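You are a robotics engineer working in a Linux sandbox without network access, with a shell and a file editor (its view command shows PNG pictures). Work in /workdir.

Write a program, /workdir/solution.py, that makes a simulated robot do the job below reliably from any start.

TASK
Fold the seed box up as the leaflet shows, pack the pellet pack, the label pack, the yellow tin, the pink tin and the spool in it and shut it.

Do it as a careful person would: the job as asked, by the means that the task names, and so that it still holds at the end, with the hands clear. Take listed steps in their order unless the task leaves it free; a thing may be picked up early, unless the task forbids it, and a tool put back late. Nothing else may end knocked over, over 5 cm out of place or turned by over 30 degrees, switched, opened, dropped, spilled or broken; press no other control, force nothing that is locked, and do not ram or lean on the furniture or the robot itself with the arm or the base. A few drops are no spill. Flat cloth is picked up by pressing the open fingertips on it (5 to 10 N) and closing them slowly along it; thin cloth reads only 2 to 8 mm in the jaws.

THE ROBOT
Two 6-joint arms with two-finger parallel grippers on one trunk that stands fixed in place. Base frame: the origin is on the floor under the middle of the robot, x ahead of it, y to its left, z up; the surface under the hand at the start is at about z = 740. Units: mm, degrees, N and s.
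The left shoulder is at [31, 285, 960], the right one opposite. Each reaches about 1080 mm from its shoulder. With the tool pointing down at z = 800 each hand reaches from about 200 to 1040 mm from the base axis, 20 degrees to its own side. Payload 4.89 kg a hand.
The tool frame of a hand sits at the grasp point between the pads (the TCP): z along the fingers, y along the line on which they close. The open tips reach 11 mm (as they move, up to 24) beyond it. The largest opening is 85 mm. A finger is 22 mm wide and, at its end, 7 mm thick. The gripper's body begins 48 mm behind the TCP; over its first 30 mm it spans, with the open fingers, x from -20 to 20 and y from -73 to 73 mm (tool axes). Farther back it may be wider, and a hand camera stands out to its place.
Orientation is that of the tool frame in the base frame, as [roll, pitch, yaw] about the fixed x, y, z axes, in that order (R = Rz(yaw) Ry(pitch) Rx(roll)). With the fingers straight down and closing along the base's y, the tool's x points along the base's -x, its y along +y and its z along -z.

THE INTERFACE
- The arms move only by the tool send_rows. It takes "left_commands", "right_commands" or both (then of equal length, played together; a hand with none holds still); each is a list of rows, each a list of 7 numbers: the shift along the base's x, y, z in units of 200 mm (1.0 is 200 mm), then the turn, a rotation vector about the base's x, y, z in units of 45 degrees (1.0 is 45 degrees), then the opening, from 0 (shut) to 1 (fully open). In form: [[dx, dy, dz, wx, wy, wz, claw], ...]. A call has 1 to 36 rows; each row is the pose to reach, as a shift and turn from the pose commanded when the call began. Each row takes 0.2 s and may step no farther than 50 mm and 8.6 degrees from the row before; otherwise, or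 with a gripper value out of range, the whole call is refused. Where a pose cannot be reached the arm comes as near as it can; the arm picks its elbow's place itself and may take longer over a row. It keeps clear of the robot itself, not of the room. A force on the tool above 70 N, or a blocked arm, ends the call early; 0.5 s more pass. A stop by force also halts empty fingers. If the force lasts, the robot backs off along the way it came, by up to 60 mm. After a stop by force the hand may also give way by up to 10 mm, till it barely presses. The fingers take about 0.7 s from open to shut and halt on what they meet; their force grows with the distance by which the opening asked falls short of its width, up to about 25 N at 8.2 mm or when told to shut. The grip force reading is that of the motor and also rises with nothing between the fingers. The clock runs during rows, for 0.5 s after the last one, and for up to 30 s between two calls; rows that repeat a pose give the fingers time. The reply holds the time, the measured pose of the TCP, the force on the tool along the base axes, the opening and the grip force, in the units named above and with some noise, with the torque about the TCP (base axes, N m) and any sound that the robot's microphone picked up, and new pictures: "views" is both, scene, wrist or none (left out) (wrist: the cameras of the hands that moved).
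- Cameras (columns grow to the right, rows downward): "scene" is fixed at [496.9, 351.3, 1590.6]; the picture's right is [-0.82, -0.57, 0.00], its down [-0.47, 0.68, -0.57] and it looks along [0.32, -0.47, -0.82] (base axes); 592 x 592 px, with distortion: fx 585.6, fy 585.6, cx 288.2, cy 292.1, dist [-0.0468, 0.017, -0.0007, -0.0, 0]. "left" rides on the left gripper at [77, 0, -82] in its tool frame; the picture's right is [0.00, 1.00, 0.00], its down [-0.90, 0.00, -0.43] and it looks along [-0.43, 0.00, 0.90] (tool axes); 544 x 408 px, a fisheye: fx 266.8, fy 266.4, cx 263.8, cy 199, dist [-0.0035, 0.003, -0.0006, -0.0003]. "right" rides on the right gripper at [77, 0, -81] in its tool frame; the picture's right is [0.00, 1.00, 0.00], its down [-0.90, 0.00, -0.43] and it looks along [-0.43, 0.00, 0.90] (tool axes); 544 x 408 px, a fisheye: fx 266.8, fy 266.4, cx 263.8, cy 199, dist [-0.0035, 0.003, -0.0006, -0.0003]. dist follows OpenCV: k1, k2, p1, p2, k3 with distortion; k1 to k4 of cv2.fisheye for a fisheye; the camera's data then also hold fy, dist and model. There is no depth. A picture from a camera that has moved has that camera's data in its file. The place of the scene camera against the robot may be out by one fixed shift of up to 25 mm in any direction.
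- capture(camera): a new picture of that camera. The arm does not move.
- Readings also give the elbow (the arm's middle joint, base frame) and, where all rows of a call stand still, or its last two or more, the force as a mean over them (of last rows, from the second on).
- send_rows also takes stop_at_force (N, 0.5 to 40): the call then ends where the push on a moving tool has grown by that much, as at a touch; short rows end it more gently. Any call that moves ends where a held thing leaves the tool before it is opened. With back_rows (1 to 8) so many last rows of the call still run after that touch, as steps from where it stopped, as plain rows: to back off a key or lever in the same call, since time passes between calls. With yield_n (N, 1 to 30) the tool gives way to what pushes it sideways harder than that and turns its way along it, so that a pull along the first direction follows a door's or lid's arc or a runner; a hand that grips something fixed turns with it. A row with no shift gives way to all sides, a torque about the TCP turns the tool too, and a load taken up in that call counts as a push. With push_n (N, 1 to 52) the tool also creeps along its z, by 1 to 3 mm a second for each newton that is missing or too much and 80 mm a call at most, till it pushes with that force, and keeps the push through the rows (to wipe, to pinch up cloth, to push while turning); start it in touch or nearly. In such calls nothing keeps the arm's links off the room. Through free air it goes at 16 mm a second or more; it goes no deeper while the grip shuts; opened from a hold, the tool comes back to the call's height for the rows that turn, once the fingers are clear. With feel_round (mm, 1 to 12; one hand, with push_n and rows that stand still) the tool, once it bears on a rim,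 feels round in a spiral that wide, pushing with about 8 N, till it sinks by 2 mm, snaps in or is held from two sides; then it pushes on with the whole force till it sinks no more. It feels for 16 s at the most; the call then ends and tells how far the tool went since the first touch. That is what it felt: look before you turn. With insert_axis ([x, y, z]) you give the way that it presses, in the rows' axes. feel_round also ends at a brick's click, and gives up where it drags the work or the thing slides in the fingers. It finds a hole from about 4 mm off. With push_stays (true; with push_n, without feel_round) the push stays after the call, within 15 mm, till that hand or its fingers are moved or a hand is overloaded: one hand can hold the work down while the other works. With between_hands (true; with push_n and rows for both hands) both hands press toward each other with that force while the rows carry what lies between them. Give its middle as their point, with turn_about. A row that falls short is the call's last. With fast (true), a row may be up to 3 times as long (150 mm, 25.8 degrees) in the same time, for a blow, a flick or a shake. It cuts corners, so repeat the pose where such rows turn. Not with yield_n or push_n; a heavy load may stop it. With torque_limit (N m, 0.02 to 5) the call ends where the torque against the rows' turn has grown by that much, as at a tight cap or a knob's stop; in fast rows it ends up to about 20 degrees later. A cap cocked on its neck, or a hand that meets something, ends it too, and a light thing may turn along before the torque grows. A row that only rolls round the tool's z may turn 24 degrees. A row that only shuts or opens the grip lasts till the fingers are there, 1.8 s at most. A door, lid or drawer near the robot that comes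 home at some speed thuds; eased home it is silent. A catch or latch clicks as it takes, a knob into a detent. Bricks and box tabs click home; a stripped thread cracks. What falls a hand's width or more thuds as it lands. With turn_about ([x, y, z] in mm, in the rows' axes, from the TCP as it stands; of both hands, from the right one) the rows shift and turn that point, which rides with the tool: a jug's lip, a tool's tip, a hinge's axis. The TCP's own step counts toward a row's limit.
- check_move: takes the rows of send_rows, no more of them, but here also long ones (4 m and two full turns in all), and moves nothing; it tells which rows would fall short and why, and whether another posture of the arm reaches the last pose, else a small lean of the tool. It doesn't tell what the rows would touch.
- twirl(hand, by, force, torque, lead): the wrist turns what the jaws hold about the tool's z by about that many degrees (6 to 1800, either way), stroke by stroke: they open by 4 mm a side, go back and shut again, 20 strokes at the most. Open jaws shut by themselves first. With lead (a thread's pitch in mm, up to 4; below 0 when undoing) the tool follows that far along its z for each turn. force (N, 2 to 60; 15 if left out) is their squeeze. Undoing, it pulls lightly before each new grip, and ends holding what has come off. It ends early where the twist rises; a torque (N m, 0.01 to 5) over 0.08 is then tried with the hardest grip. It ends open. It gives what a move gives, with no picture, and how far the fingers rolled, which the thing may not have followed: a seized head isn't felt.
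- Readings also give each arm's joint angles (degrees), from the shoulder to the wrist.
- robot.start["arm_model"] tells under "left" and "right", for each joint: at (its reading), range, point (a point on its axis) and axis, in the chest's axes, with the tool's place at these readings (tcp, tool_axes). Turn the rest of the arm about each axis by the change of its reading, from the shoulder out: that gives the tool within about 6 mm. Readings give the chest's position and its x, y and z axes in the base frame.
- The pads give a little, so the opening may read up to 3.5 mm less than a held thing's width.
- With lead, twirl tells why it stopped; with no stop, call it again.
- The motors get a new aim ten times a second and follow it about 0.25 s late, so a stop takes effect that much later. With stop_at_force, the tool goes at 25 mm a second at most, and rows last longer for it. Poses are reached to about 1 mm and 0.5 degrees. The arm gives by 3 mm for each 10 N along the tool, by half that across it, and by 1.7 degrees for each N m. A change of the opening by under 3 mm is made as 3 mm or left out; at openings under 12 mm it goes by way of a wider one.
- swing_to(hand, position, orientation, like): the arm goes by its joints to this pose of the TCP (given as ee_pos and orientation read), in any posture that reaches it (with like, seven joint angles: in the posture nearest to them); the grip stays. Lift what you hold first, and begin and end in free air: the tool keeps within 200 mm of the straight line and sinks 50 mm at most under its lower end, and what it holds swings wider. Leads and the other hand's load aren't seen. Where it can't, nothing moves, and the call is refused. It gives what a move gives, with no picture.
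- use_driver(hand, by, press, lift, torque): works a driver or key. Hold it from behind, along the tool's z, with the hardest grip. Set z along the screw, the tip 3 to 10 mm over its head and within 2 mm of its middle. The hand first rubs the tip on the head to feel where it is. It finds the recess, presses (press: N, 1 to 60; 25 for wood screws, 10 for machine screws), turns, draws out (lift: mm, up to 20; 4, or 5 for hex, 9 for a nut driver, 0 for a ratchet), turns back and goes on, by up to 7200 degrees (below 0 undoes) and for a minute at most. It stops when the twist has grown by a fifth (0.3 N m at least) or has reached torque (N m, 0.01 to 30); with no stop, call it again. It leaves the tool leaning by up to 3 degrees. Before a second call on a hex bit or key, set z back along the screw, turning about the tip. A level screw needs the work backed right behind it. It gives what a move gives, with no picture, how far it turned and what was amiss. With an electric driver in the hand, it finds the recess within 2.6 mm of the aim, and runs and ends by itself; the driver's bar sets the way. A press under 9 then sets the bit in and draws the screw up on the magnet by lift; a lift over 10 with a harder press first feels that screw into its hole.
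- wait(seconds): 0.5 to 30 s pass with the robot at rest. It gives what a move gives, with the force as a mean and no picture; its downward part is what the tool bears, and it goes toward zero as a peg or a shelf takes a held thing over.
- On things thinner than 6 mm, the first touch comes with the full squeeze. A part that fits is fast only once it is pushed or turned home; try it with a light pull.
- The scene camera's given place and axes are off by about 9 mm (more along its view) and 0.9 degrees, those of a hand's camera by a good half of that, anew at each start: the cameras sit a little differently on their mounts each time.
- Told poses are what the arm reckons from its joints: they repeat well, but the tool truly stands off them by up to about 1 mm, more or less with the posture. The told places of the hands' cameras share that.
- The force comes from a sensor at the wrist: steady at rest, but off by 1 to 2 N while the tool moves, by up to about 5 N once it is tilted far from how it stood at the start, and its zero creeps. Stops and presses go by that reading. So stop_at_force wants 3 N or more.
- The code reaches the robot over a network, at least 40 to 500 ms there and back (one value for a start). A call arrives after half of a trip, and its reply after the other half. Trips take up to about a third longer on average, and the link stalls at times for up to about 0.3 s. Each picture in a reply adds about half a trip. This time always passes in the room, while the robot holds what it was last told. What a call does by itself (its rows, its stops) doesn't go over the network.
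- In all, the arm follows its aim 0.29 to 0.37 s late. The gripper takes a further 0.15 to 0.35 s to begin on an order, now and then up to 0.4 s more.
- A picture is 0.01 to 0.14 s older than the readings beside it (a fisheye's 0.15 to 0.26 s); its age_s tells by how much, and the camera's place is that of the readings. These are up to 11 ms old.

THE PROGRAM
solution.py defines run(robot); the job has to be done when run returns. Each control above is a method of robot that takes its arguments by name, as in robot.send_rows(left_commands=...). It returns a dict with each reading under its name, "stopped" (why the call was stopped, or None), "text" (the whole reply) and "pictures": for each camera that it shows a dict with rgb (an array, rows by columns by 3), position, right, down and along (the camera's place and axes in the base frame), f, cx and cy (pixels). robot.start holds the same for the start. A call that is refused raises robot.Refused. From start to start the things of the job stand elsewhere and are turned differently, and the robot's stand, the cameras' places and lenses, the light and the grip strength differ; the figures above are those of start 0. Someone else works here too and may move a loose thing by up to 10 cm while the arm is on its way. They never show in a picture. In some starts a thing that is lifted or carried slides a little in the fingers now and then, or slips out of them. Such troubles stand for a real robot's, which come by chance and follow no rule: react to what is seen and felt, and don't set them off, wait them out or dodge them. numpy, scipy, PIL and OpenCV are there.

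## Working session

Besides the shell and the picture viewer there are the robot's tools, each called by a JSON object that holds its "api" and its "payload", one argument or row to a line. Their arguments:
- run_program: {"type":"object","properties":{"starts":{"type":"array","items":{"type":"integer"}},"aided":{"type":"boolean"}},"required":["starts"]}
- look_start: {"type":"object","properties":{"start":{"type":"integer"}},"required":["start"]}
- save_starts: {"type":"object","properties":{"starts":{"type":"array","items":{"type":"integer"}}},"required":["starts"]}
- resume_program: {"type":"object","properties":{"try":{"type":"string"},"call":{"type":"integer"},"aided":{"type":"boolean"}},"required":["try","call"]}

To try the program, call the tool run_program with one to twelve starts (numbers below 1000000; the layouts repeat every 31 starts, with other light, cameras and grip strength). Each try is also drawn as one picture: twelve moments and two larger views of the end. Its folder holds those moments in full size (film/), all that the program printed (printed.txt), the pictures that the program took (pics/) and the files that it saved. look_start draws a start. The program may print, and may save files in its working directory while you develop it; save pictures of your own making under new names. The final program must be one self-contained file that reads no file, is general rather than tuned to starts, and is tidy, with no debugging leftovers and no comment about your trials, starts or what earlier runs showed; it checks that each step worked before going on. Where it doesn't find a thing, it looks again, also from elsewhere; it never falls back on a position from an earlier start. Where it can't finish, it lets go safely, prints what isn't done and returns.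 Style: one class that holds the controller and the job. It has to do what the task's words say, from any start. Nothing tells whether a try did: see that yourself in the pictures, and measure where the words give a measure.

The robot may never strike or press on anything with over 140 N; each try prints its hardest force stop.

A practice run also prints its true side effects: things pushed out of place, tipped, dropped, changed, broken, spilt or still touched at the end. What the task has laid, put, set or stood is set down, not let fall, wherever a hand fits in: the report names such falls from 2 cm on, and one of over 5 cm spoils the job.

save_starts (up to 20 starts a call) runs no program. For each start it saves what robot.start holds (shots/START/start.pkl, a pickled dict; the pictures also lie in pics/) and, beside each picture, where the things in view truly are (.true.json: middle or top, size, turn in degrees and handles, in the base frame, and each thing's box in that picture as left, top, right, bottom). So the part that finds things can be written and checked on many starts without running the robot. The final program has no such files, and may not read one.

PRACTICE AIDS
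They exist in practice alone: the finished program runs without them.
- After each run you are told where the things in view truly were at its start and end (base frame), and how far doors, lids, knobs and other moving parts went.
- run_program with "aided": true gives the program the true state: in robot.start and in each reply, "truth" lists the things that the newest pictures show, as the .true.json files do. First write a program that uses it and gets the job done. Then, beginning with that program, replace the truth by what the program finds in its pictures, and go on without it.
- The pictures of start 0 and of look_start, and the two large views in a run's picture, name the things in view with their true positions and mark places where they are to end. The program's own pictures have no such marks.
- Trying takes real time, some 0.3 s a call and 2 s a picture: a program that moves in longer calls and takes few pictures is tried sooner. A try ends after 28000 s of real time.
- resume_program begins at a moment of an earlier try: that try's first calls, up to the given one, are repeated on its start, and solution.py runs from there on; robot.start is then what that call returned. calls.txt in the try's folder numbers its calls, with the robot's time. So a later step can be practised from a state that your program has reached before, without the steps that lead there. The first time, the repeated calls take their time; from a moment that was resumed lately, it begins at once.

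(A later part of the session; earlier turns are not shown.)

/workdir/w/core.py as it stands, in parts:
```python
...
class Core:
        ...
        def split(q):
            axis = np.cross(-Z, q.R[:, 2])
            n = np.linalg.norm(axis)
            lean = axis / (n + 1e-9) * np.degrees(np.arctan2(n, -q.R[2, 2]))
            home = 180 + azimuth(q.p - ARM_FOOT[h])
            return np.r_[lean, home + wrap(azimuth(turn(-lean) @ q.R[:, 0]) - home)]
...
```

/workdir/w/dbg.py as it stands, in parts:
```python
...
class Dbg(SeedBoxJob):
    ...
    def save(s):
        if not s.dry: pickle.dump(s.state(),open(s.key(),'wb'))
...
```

View /tmp/m.png

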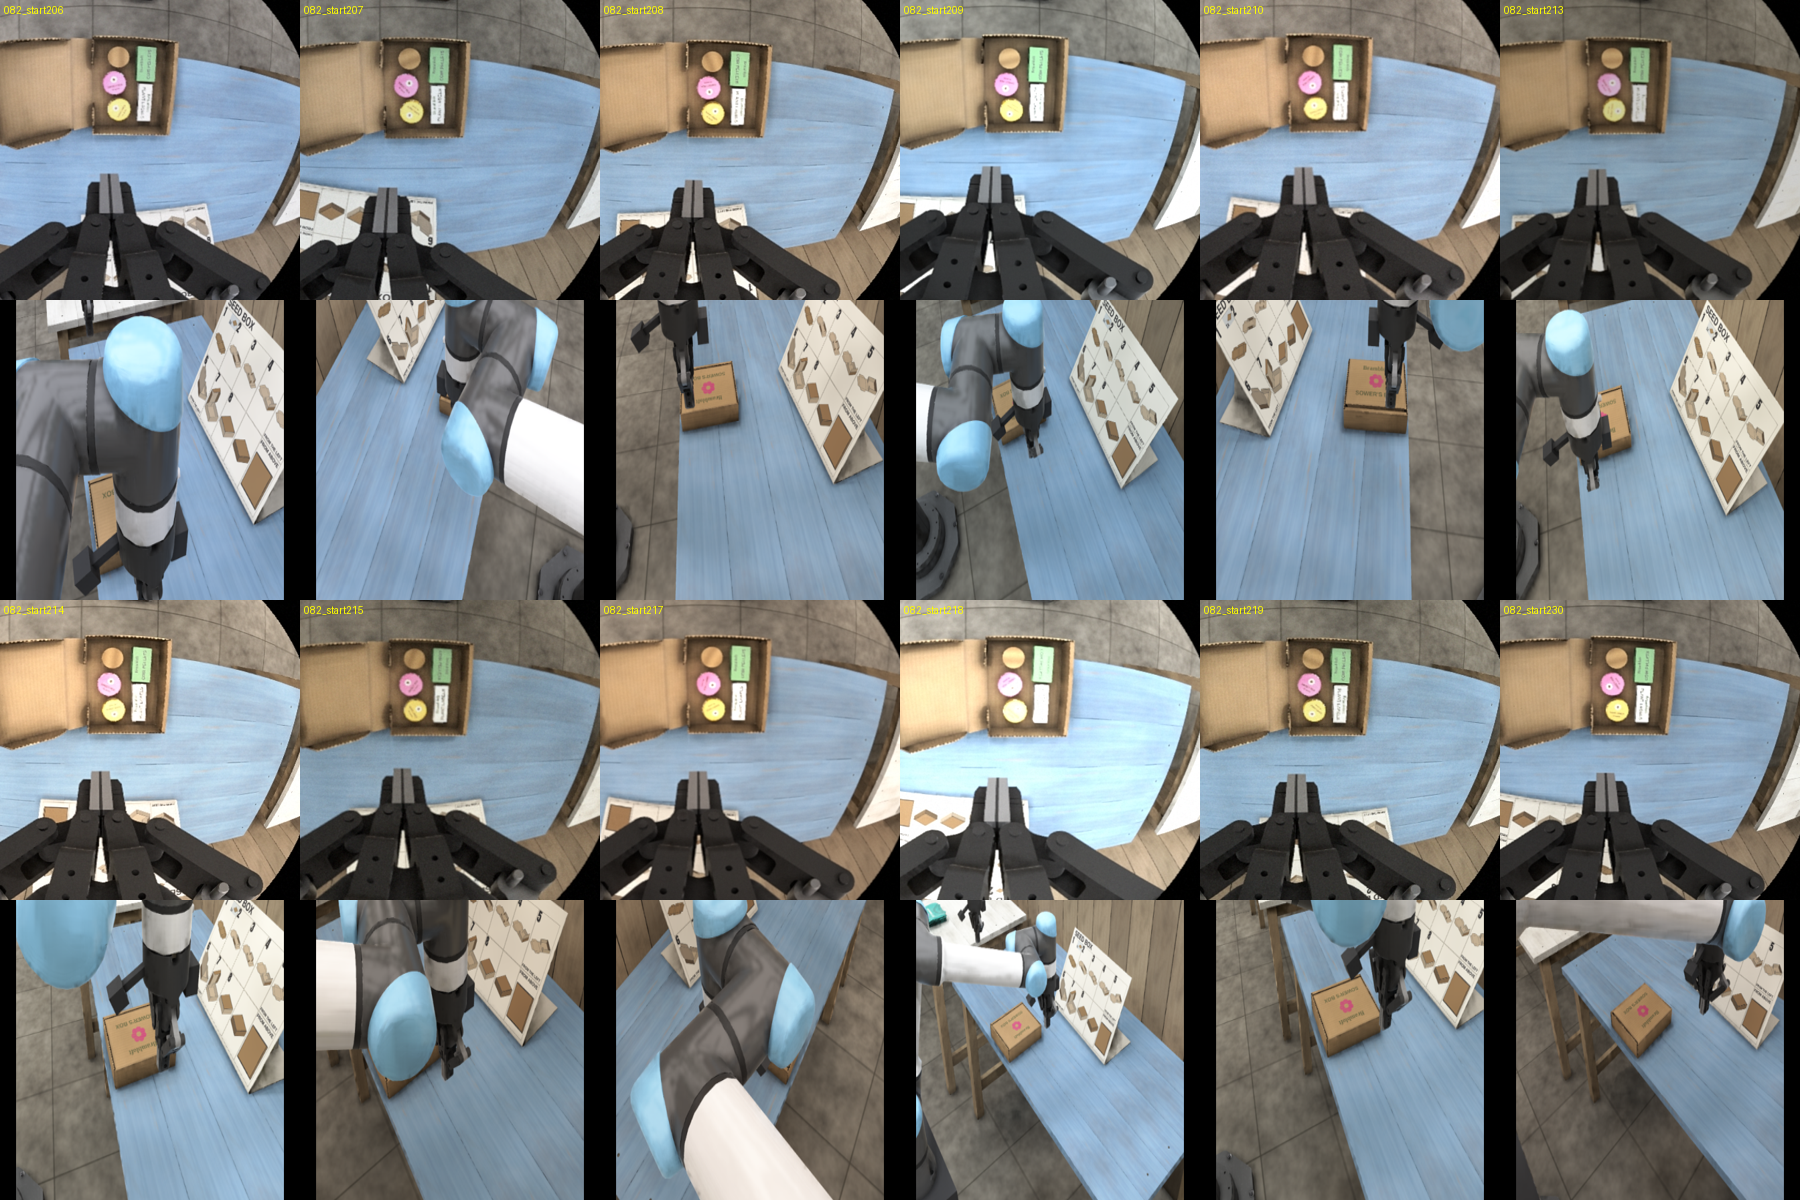

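```bash
cd /workdir/w && python - <<'E'
import glob
from PIL import Image,ImageDraw
ds=sorted(glob.glob('/workdir/runs/082_start*'))
W=Image.new('RGB',(4*450,3*338))
for i,d in enumerate(ds):
    ps=sorted(glob.glob(d+'/pics/*.png'))
    x,y=450*(i%4),338*(i//4)
    W.paste(Image.open(ps[-1]).resize((450,338)),(x,y))
    ImageDraw.Draw(W).text((x+4,y+4),d.split('/')[-1]+' '+ps[-1].split('/')[-1],fill='yellow')
W.save('/tmp/m2.png')
E
sed -n 1,90p ../solution.py; grep -n -i "start [0-9]\|trial\|run 0\|debug\|truth\|open(\|imwrite\|\.save(" ../solution.py
```

```text
"""Fold the seed box, pack the five things in it and shut it.

The flat blank is dragged to the table's edge, where a finger can get under its panels. Card springs back, so each
panel is folded well past its place. Sides, ears, front wall, back wall, wings and flap are folded in the leaflet's
order, the things are set down in the tray one by one, and the lid is tucked in.

Everything is found in the pictures of the two hand cameras, by fitting a model of its shape to its outline.
Units are mm, degrees and N. The box's axes have their origin on the table under the middle of the tray,
y toward the lid and z up; x points toward the robot once the blank lies at the table's edge.
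"""
import re
from collections import namedtuple
from contextlib import suppress

import cv2
import numpy as np
from scipy.ndimage import map_coordinates
from scipy.spatial.transform import Rotation

X, Y, Z = np.eye(3)
Pose = namedtuple('Pose', 'p R g')          # TCP, tool axes, opening
Sight = namedtuple('Sight', 'hand picture masks outlines')
Thing = namedtuple('Thing', 'colour length width height slot')
Panel = namedtuple('Panel', 'name out hinge length lift_at fold_at overfold least')

# The robot and the table
HANDS = ('left', 'right')
ARM_FOOT = {'left': np.array([60., 420., 0.]), 'right': np.array([60., -420., 0.])}
WRIST = 266                                 # from the fingertips to the wrist
REACH = 865                                 # the wrist's greatest level distance from the arm's foot
TABLE = 740.
CELL = 4                                    # of the grid on which pictures are mapped
GRID = np.stack(np.meshgrid(np.arange(480, 1160, CELL), np.arange(-820, 660, CELL), 0, indexing='ij'), -1)[:, :, 0]

# The things in the order of packing, each with its place in the tray
THINGS = {'pellet pack': Thing('green', 75, 40, 24, (44, -27)),
          'label pack': Thing('white', 85, 30, 20, (-42, -32)),
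          'yellow tin': Thing('yellow', 50, 50, 22, (-59, 24)),
          'pink tin': Thing('pink', 50, 50, 22, (0, 35)),
          'spool': Thing('brown', 44, 44, 26, (57, 28))}
TILT, GRIP_HEIGHT = 20, 9                   # the lean of the hand and the height of its tips as it picks a thing up

# The half of the blank at x > 0: each panel's parent, the way that it lies from its crease, the crease, the corners
HALF_BLANK = {
    'base': (None, -Y, -86.6, [(101.5, -86.6), (101.5, 86.6)]),
    'side': ('base', X, 101.5, [(101.5, -83.2), (152.7, -83.2), (152.7, 83.2), (101.5, 83.2)]),
    'front ear': ('side', -Y, 83.2, [(104, -83.2), (150.5, -83.2), (150.5, -122), (141, -141.5), (104, -141.5)]),
    'back ear': ('side', Y, 83.2, [(104, 83.2), (150.5, 83.2), (150.5, 122), (141, 141.5), (104, 141.5)]),
    'front': ('base', -Y, 86.6, [(101.5, -86.6), (101.5, -137.7)]),
    'rim': ('front', -Y, 137.7, [(98.5, -137.7), (98.5, -144.4)]),
    'liner': ('rim', -Y, 144.4, [(98.5, -144.4), (96.5, -193)]),
    'tab': ('liner', X, 0, [(37, -190), (37, -196), (73, -196), (73, -190)]),
    'back': (None, Y, 86.6, [(101.5, 86.6), (101.5, 137.6)]),
    'lid': ('back', Y, 137.6, [(97, 137.6), (97, 301)]),
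    'wing': ('lid', X, 97, [(97, 143), (108, 147), (120, 157.5), (131, 172), (140, 190), (140, 279), (97, 293)]),
    'flap': ('lid', Y, 301, [(92, 301), (81, 343)])}
CARD = 3.0                                  # its thickness
MIDDLE = 73 * Y                             # of the flat blank
LID_SLOPE = 36                              # to which the back wall springs back from upright

# Where the box is worked on, and how it is dragged there
JUT = 72                                    # from the table's edge to the middle of the tray
FOLD_AT, PACK_AT = -230, -140               # the tray's y while its walls are folded, and after that
DRAG_TILT = {'left': 25, 'right': 10}
OVERSHOOT = 1.12                            # the blank lags behind the fingertips that drag it
DRAG_POINTS = [np.array([k * x, y, 0.]) for x, y in (
    (0, -168), (60, -168), (0, -112), (60, -112), (127, -50), (127, 50), (70, 0),
    (60, 112), (118, 235), (60, 220), (0, 220), (60, 270), (0, 270)) for k in (-1, 1)]

# Where along its crease a panel is lifted and pushed, how far it is folded, and the least angle that it has to keep
NEAR_SIDE = Panel('side', X, 101.5, 51.2, 45, 45, 158, 85)
FAR_SIDE = Panel('side', -X, 101.5, 51.2, -25, 25, 160, 85)
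NEAR_WING = Panel('wing', X, 97, 43, 275, 275, 165, 89)
FAR_WING = Panel('wing', -X, 97, 43, 202, 275, 165, 89)
FLAP = Panel('flap', Y, 301, 42, -10, -10, 122, 58)

# How far each ear is folded, by the signs of its corner's x and y
EARS = {(1, 1): 170, (-1, 1): 170, (-1, -1): 162, (1, -1): 165}
LEFT_HAND_EAR = 1, -1


class Failed(Exception):
    """A step did not work, and cannot be made good."""


class Slipped(Failed):
    """The held thing has left the fingers."""


# Geometry
```

View /tmp/m2.png

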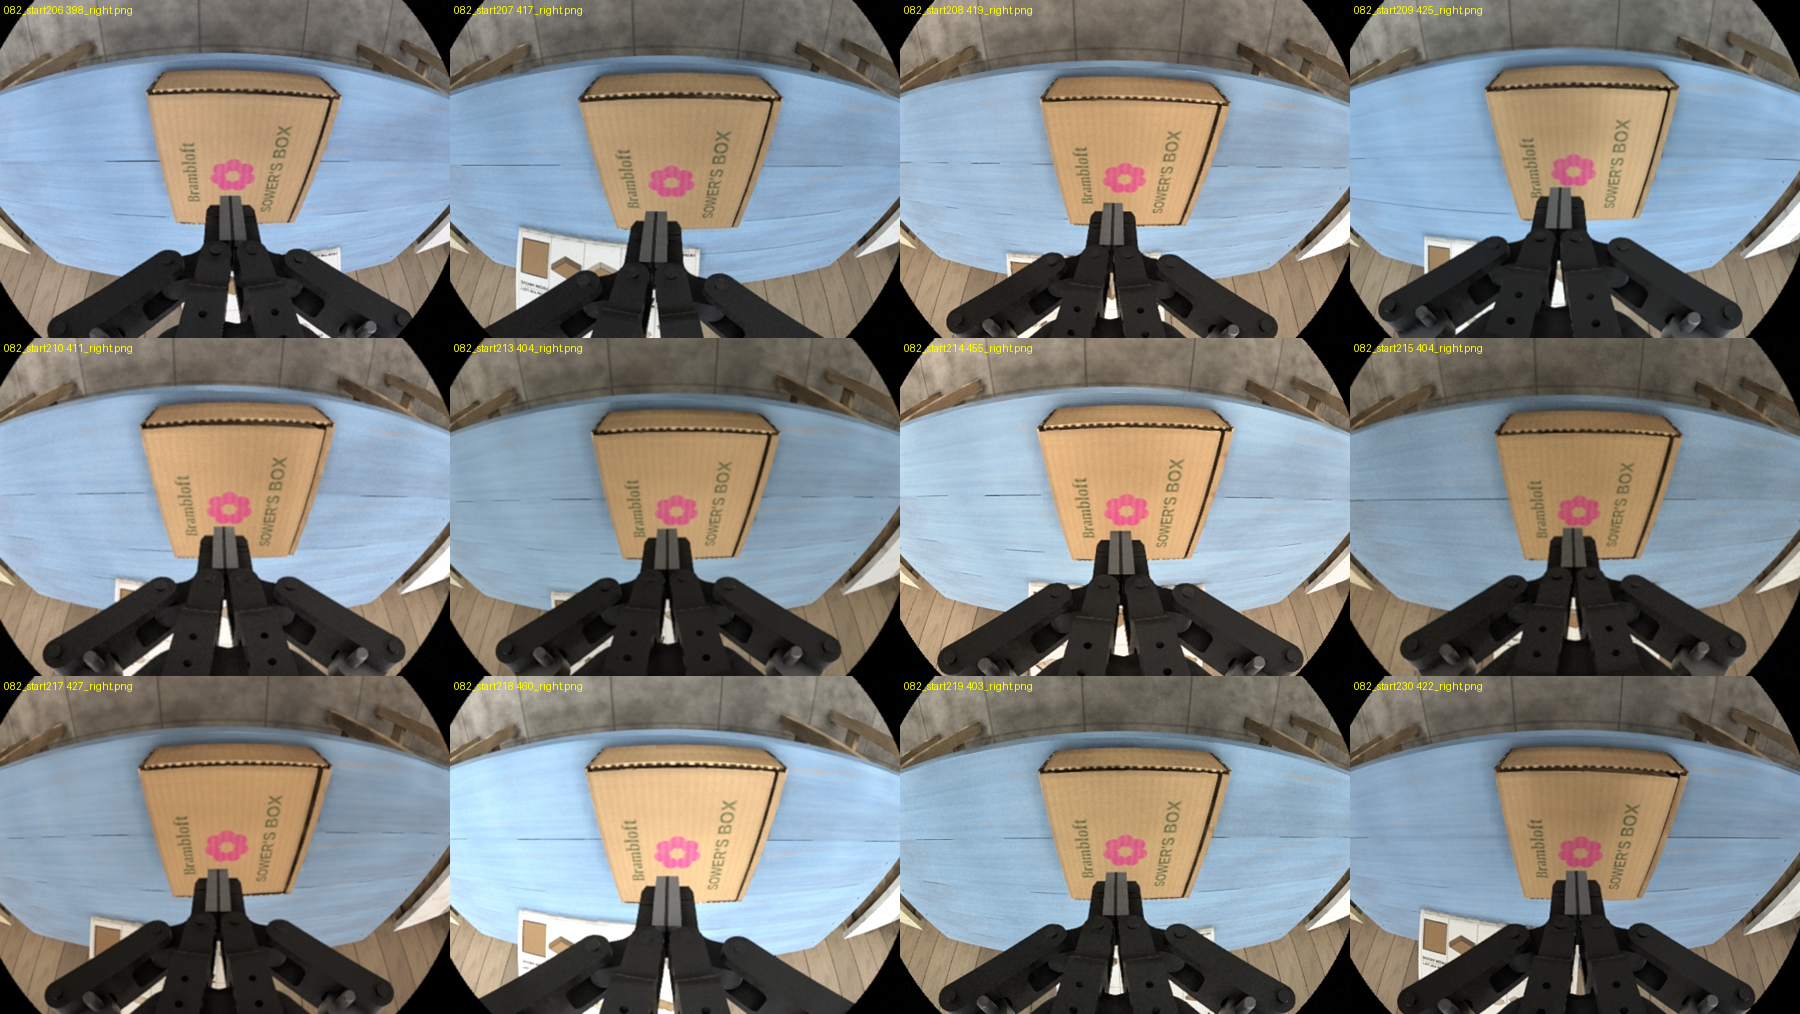

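```bash
cd /workdir; for d in runs/017_*; do echo $d; ls $d; tail -5 $d/printed.txt; wc -l $d/calls.txt; tail -2 $d/calls.txt | cut -c1-200; done; cmp solution.py w/final_082.py && echo "solution.py is the build tried in run 082"
```

```text
runs/017_start9
calls.txt
film
film.png
pics
printed.txt
solution.py
right y-480 z860:  x460:..BB x500:...B x540:.... x580:....
left y-180 z715:  x460:.... x500:.... x540:.... x580:....
left y-180 z860:  x460:.... x500:.... x540:.... x580:....
left y-240 z715:  x460:.... x500:.... x540:.... x580:....
left y-240 z860:  x460:.... x500:.... x540:.... x580:....
133 runs/017_start9/calls.txt
132 30.9 s check_move
133 31.1 s check_move
solution.py is the build tried in run 082
```

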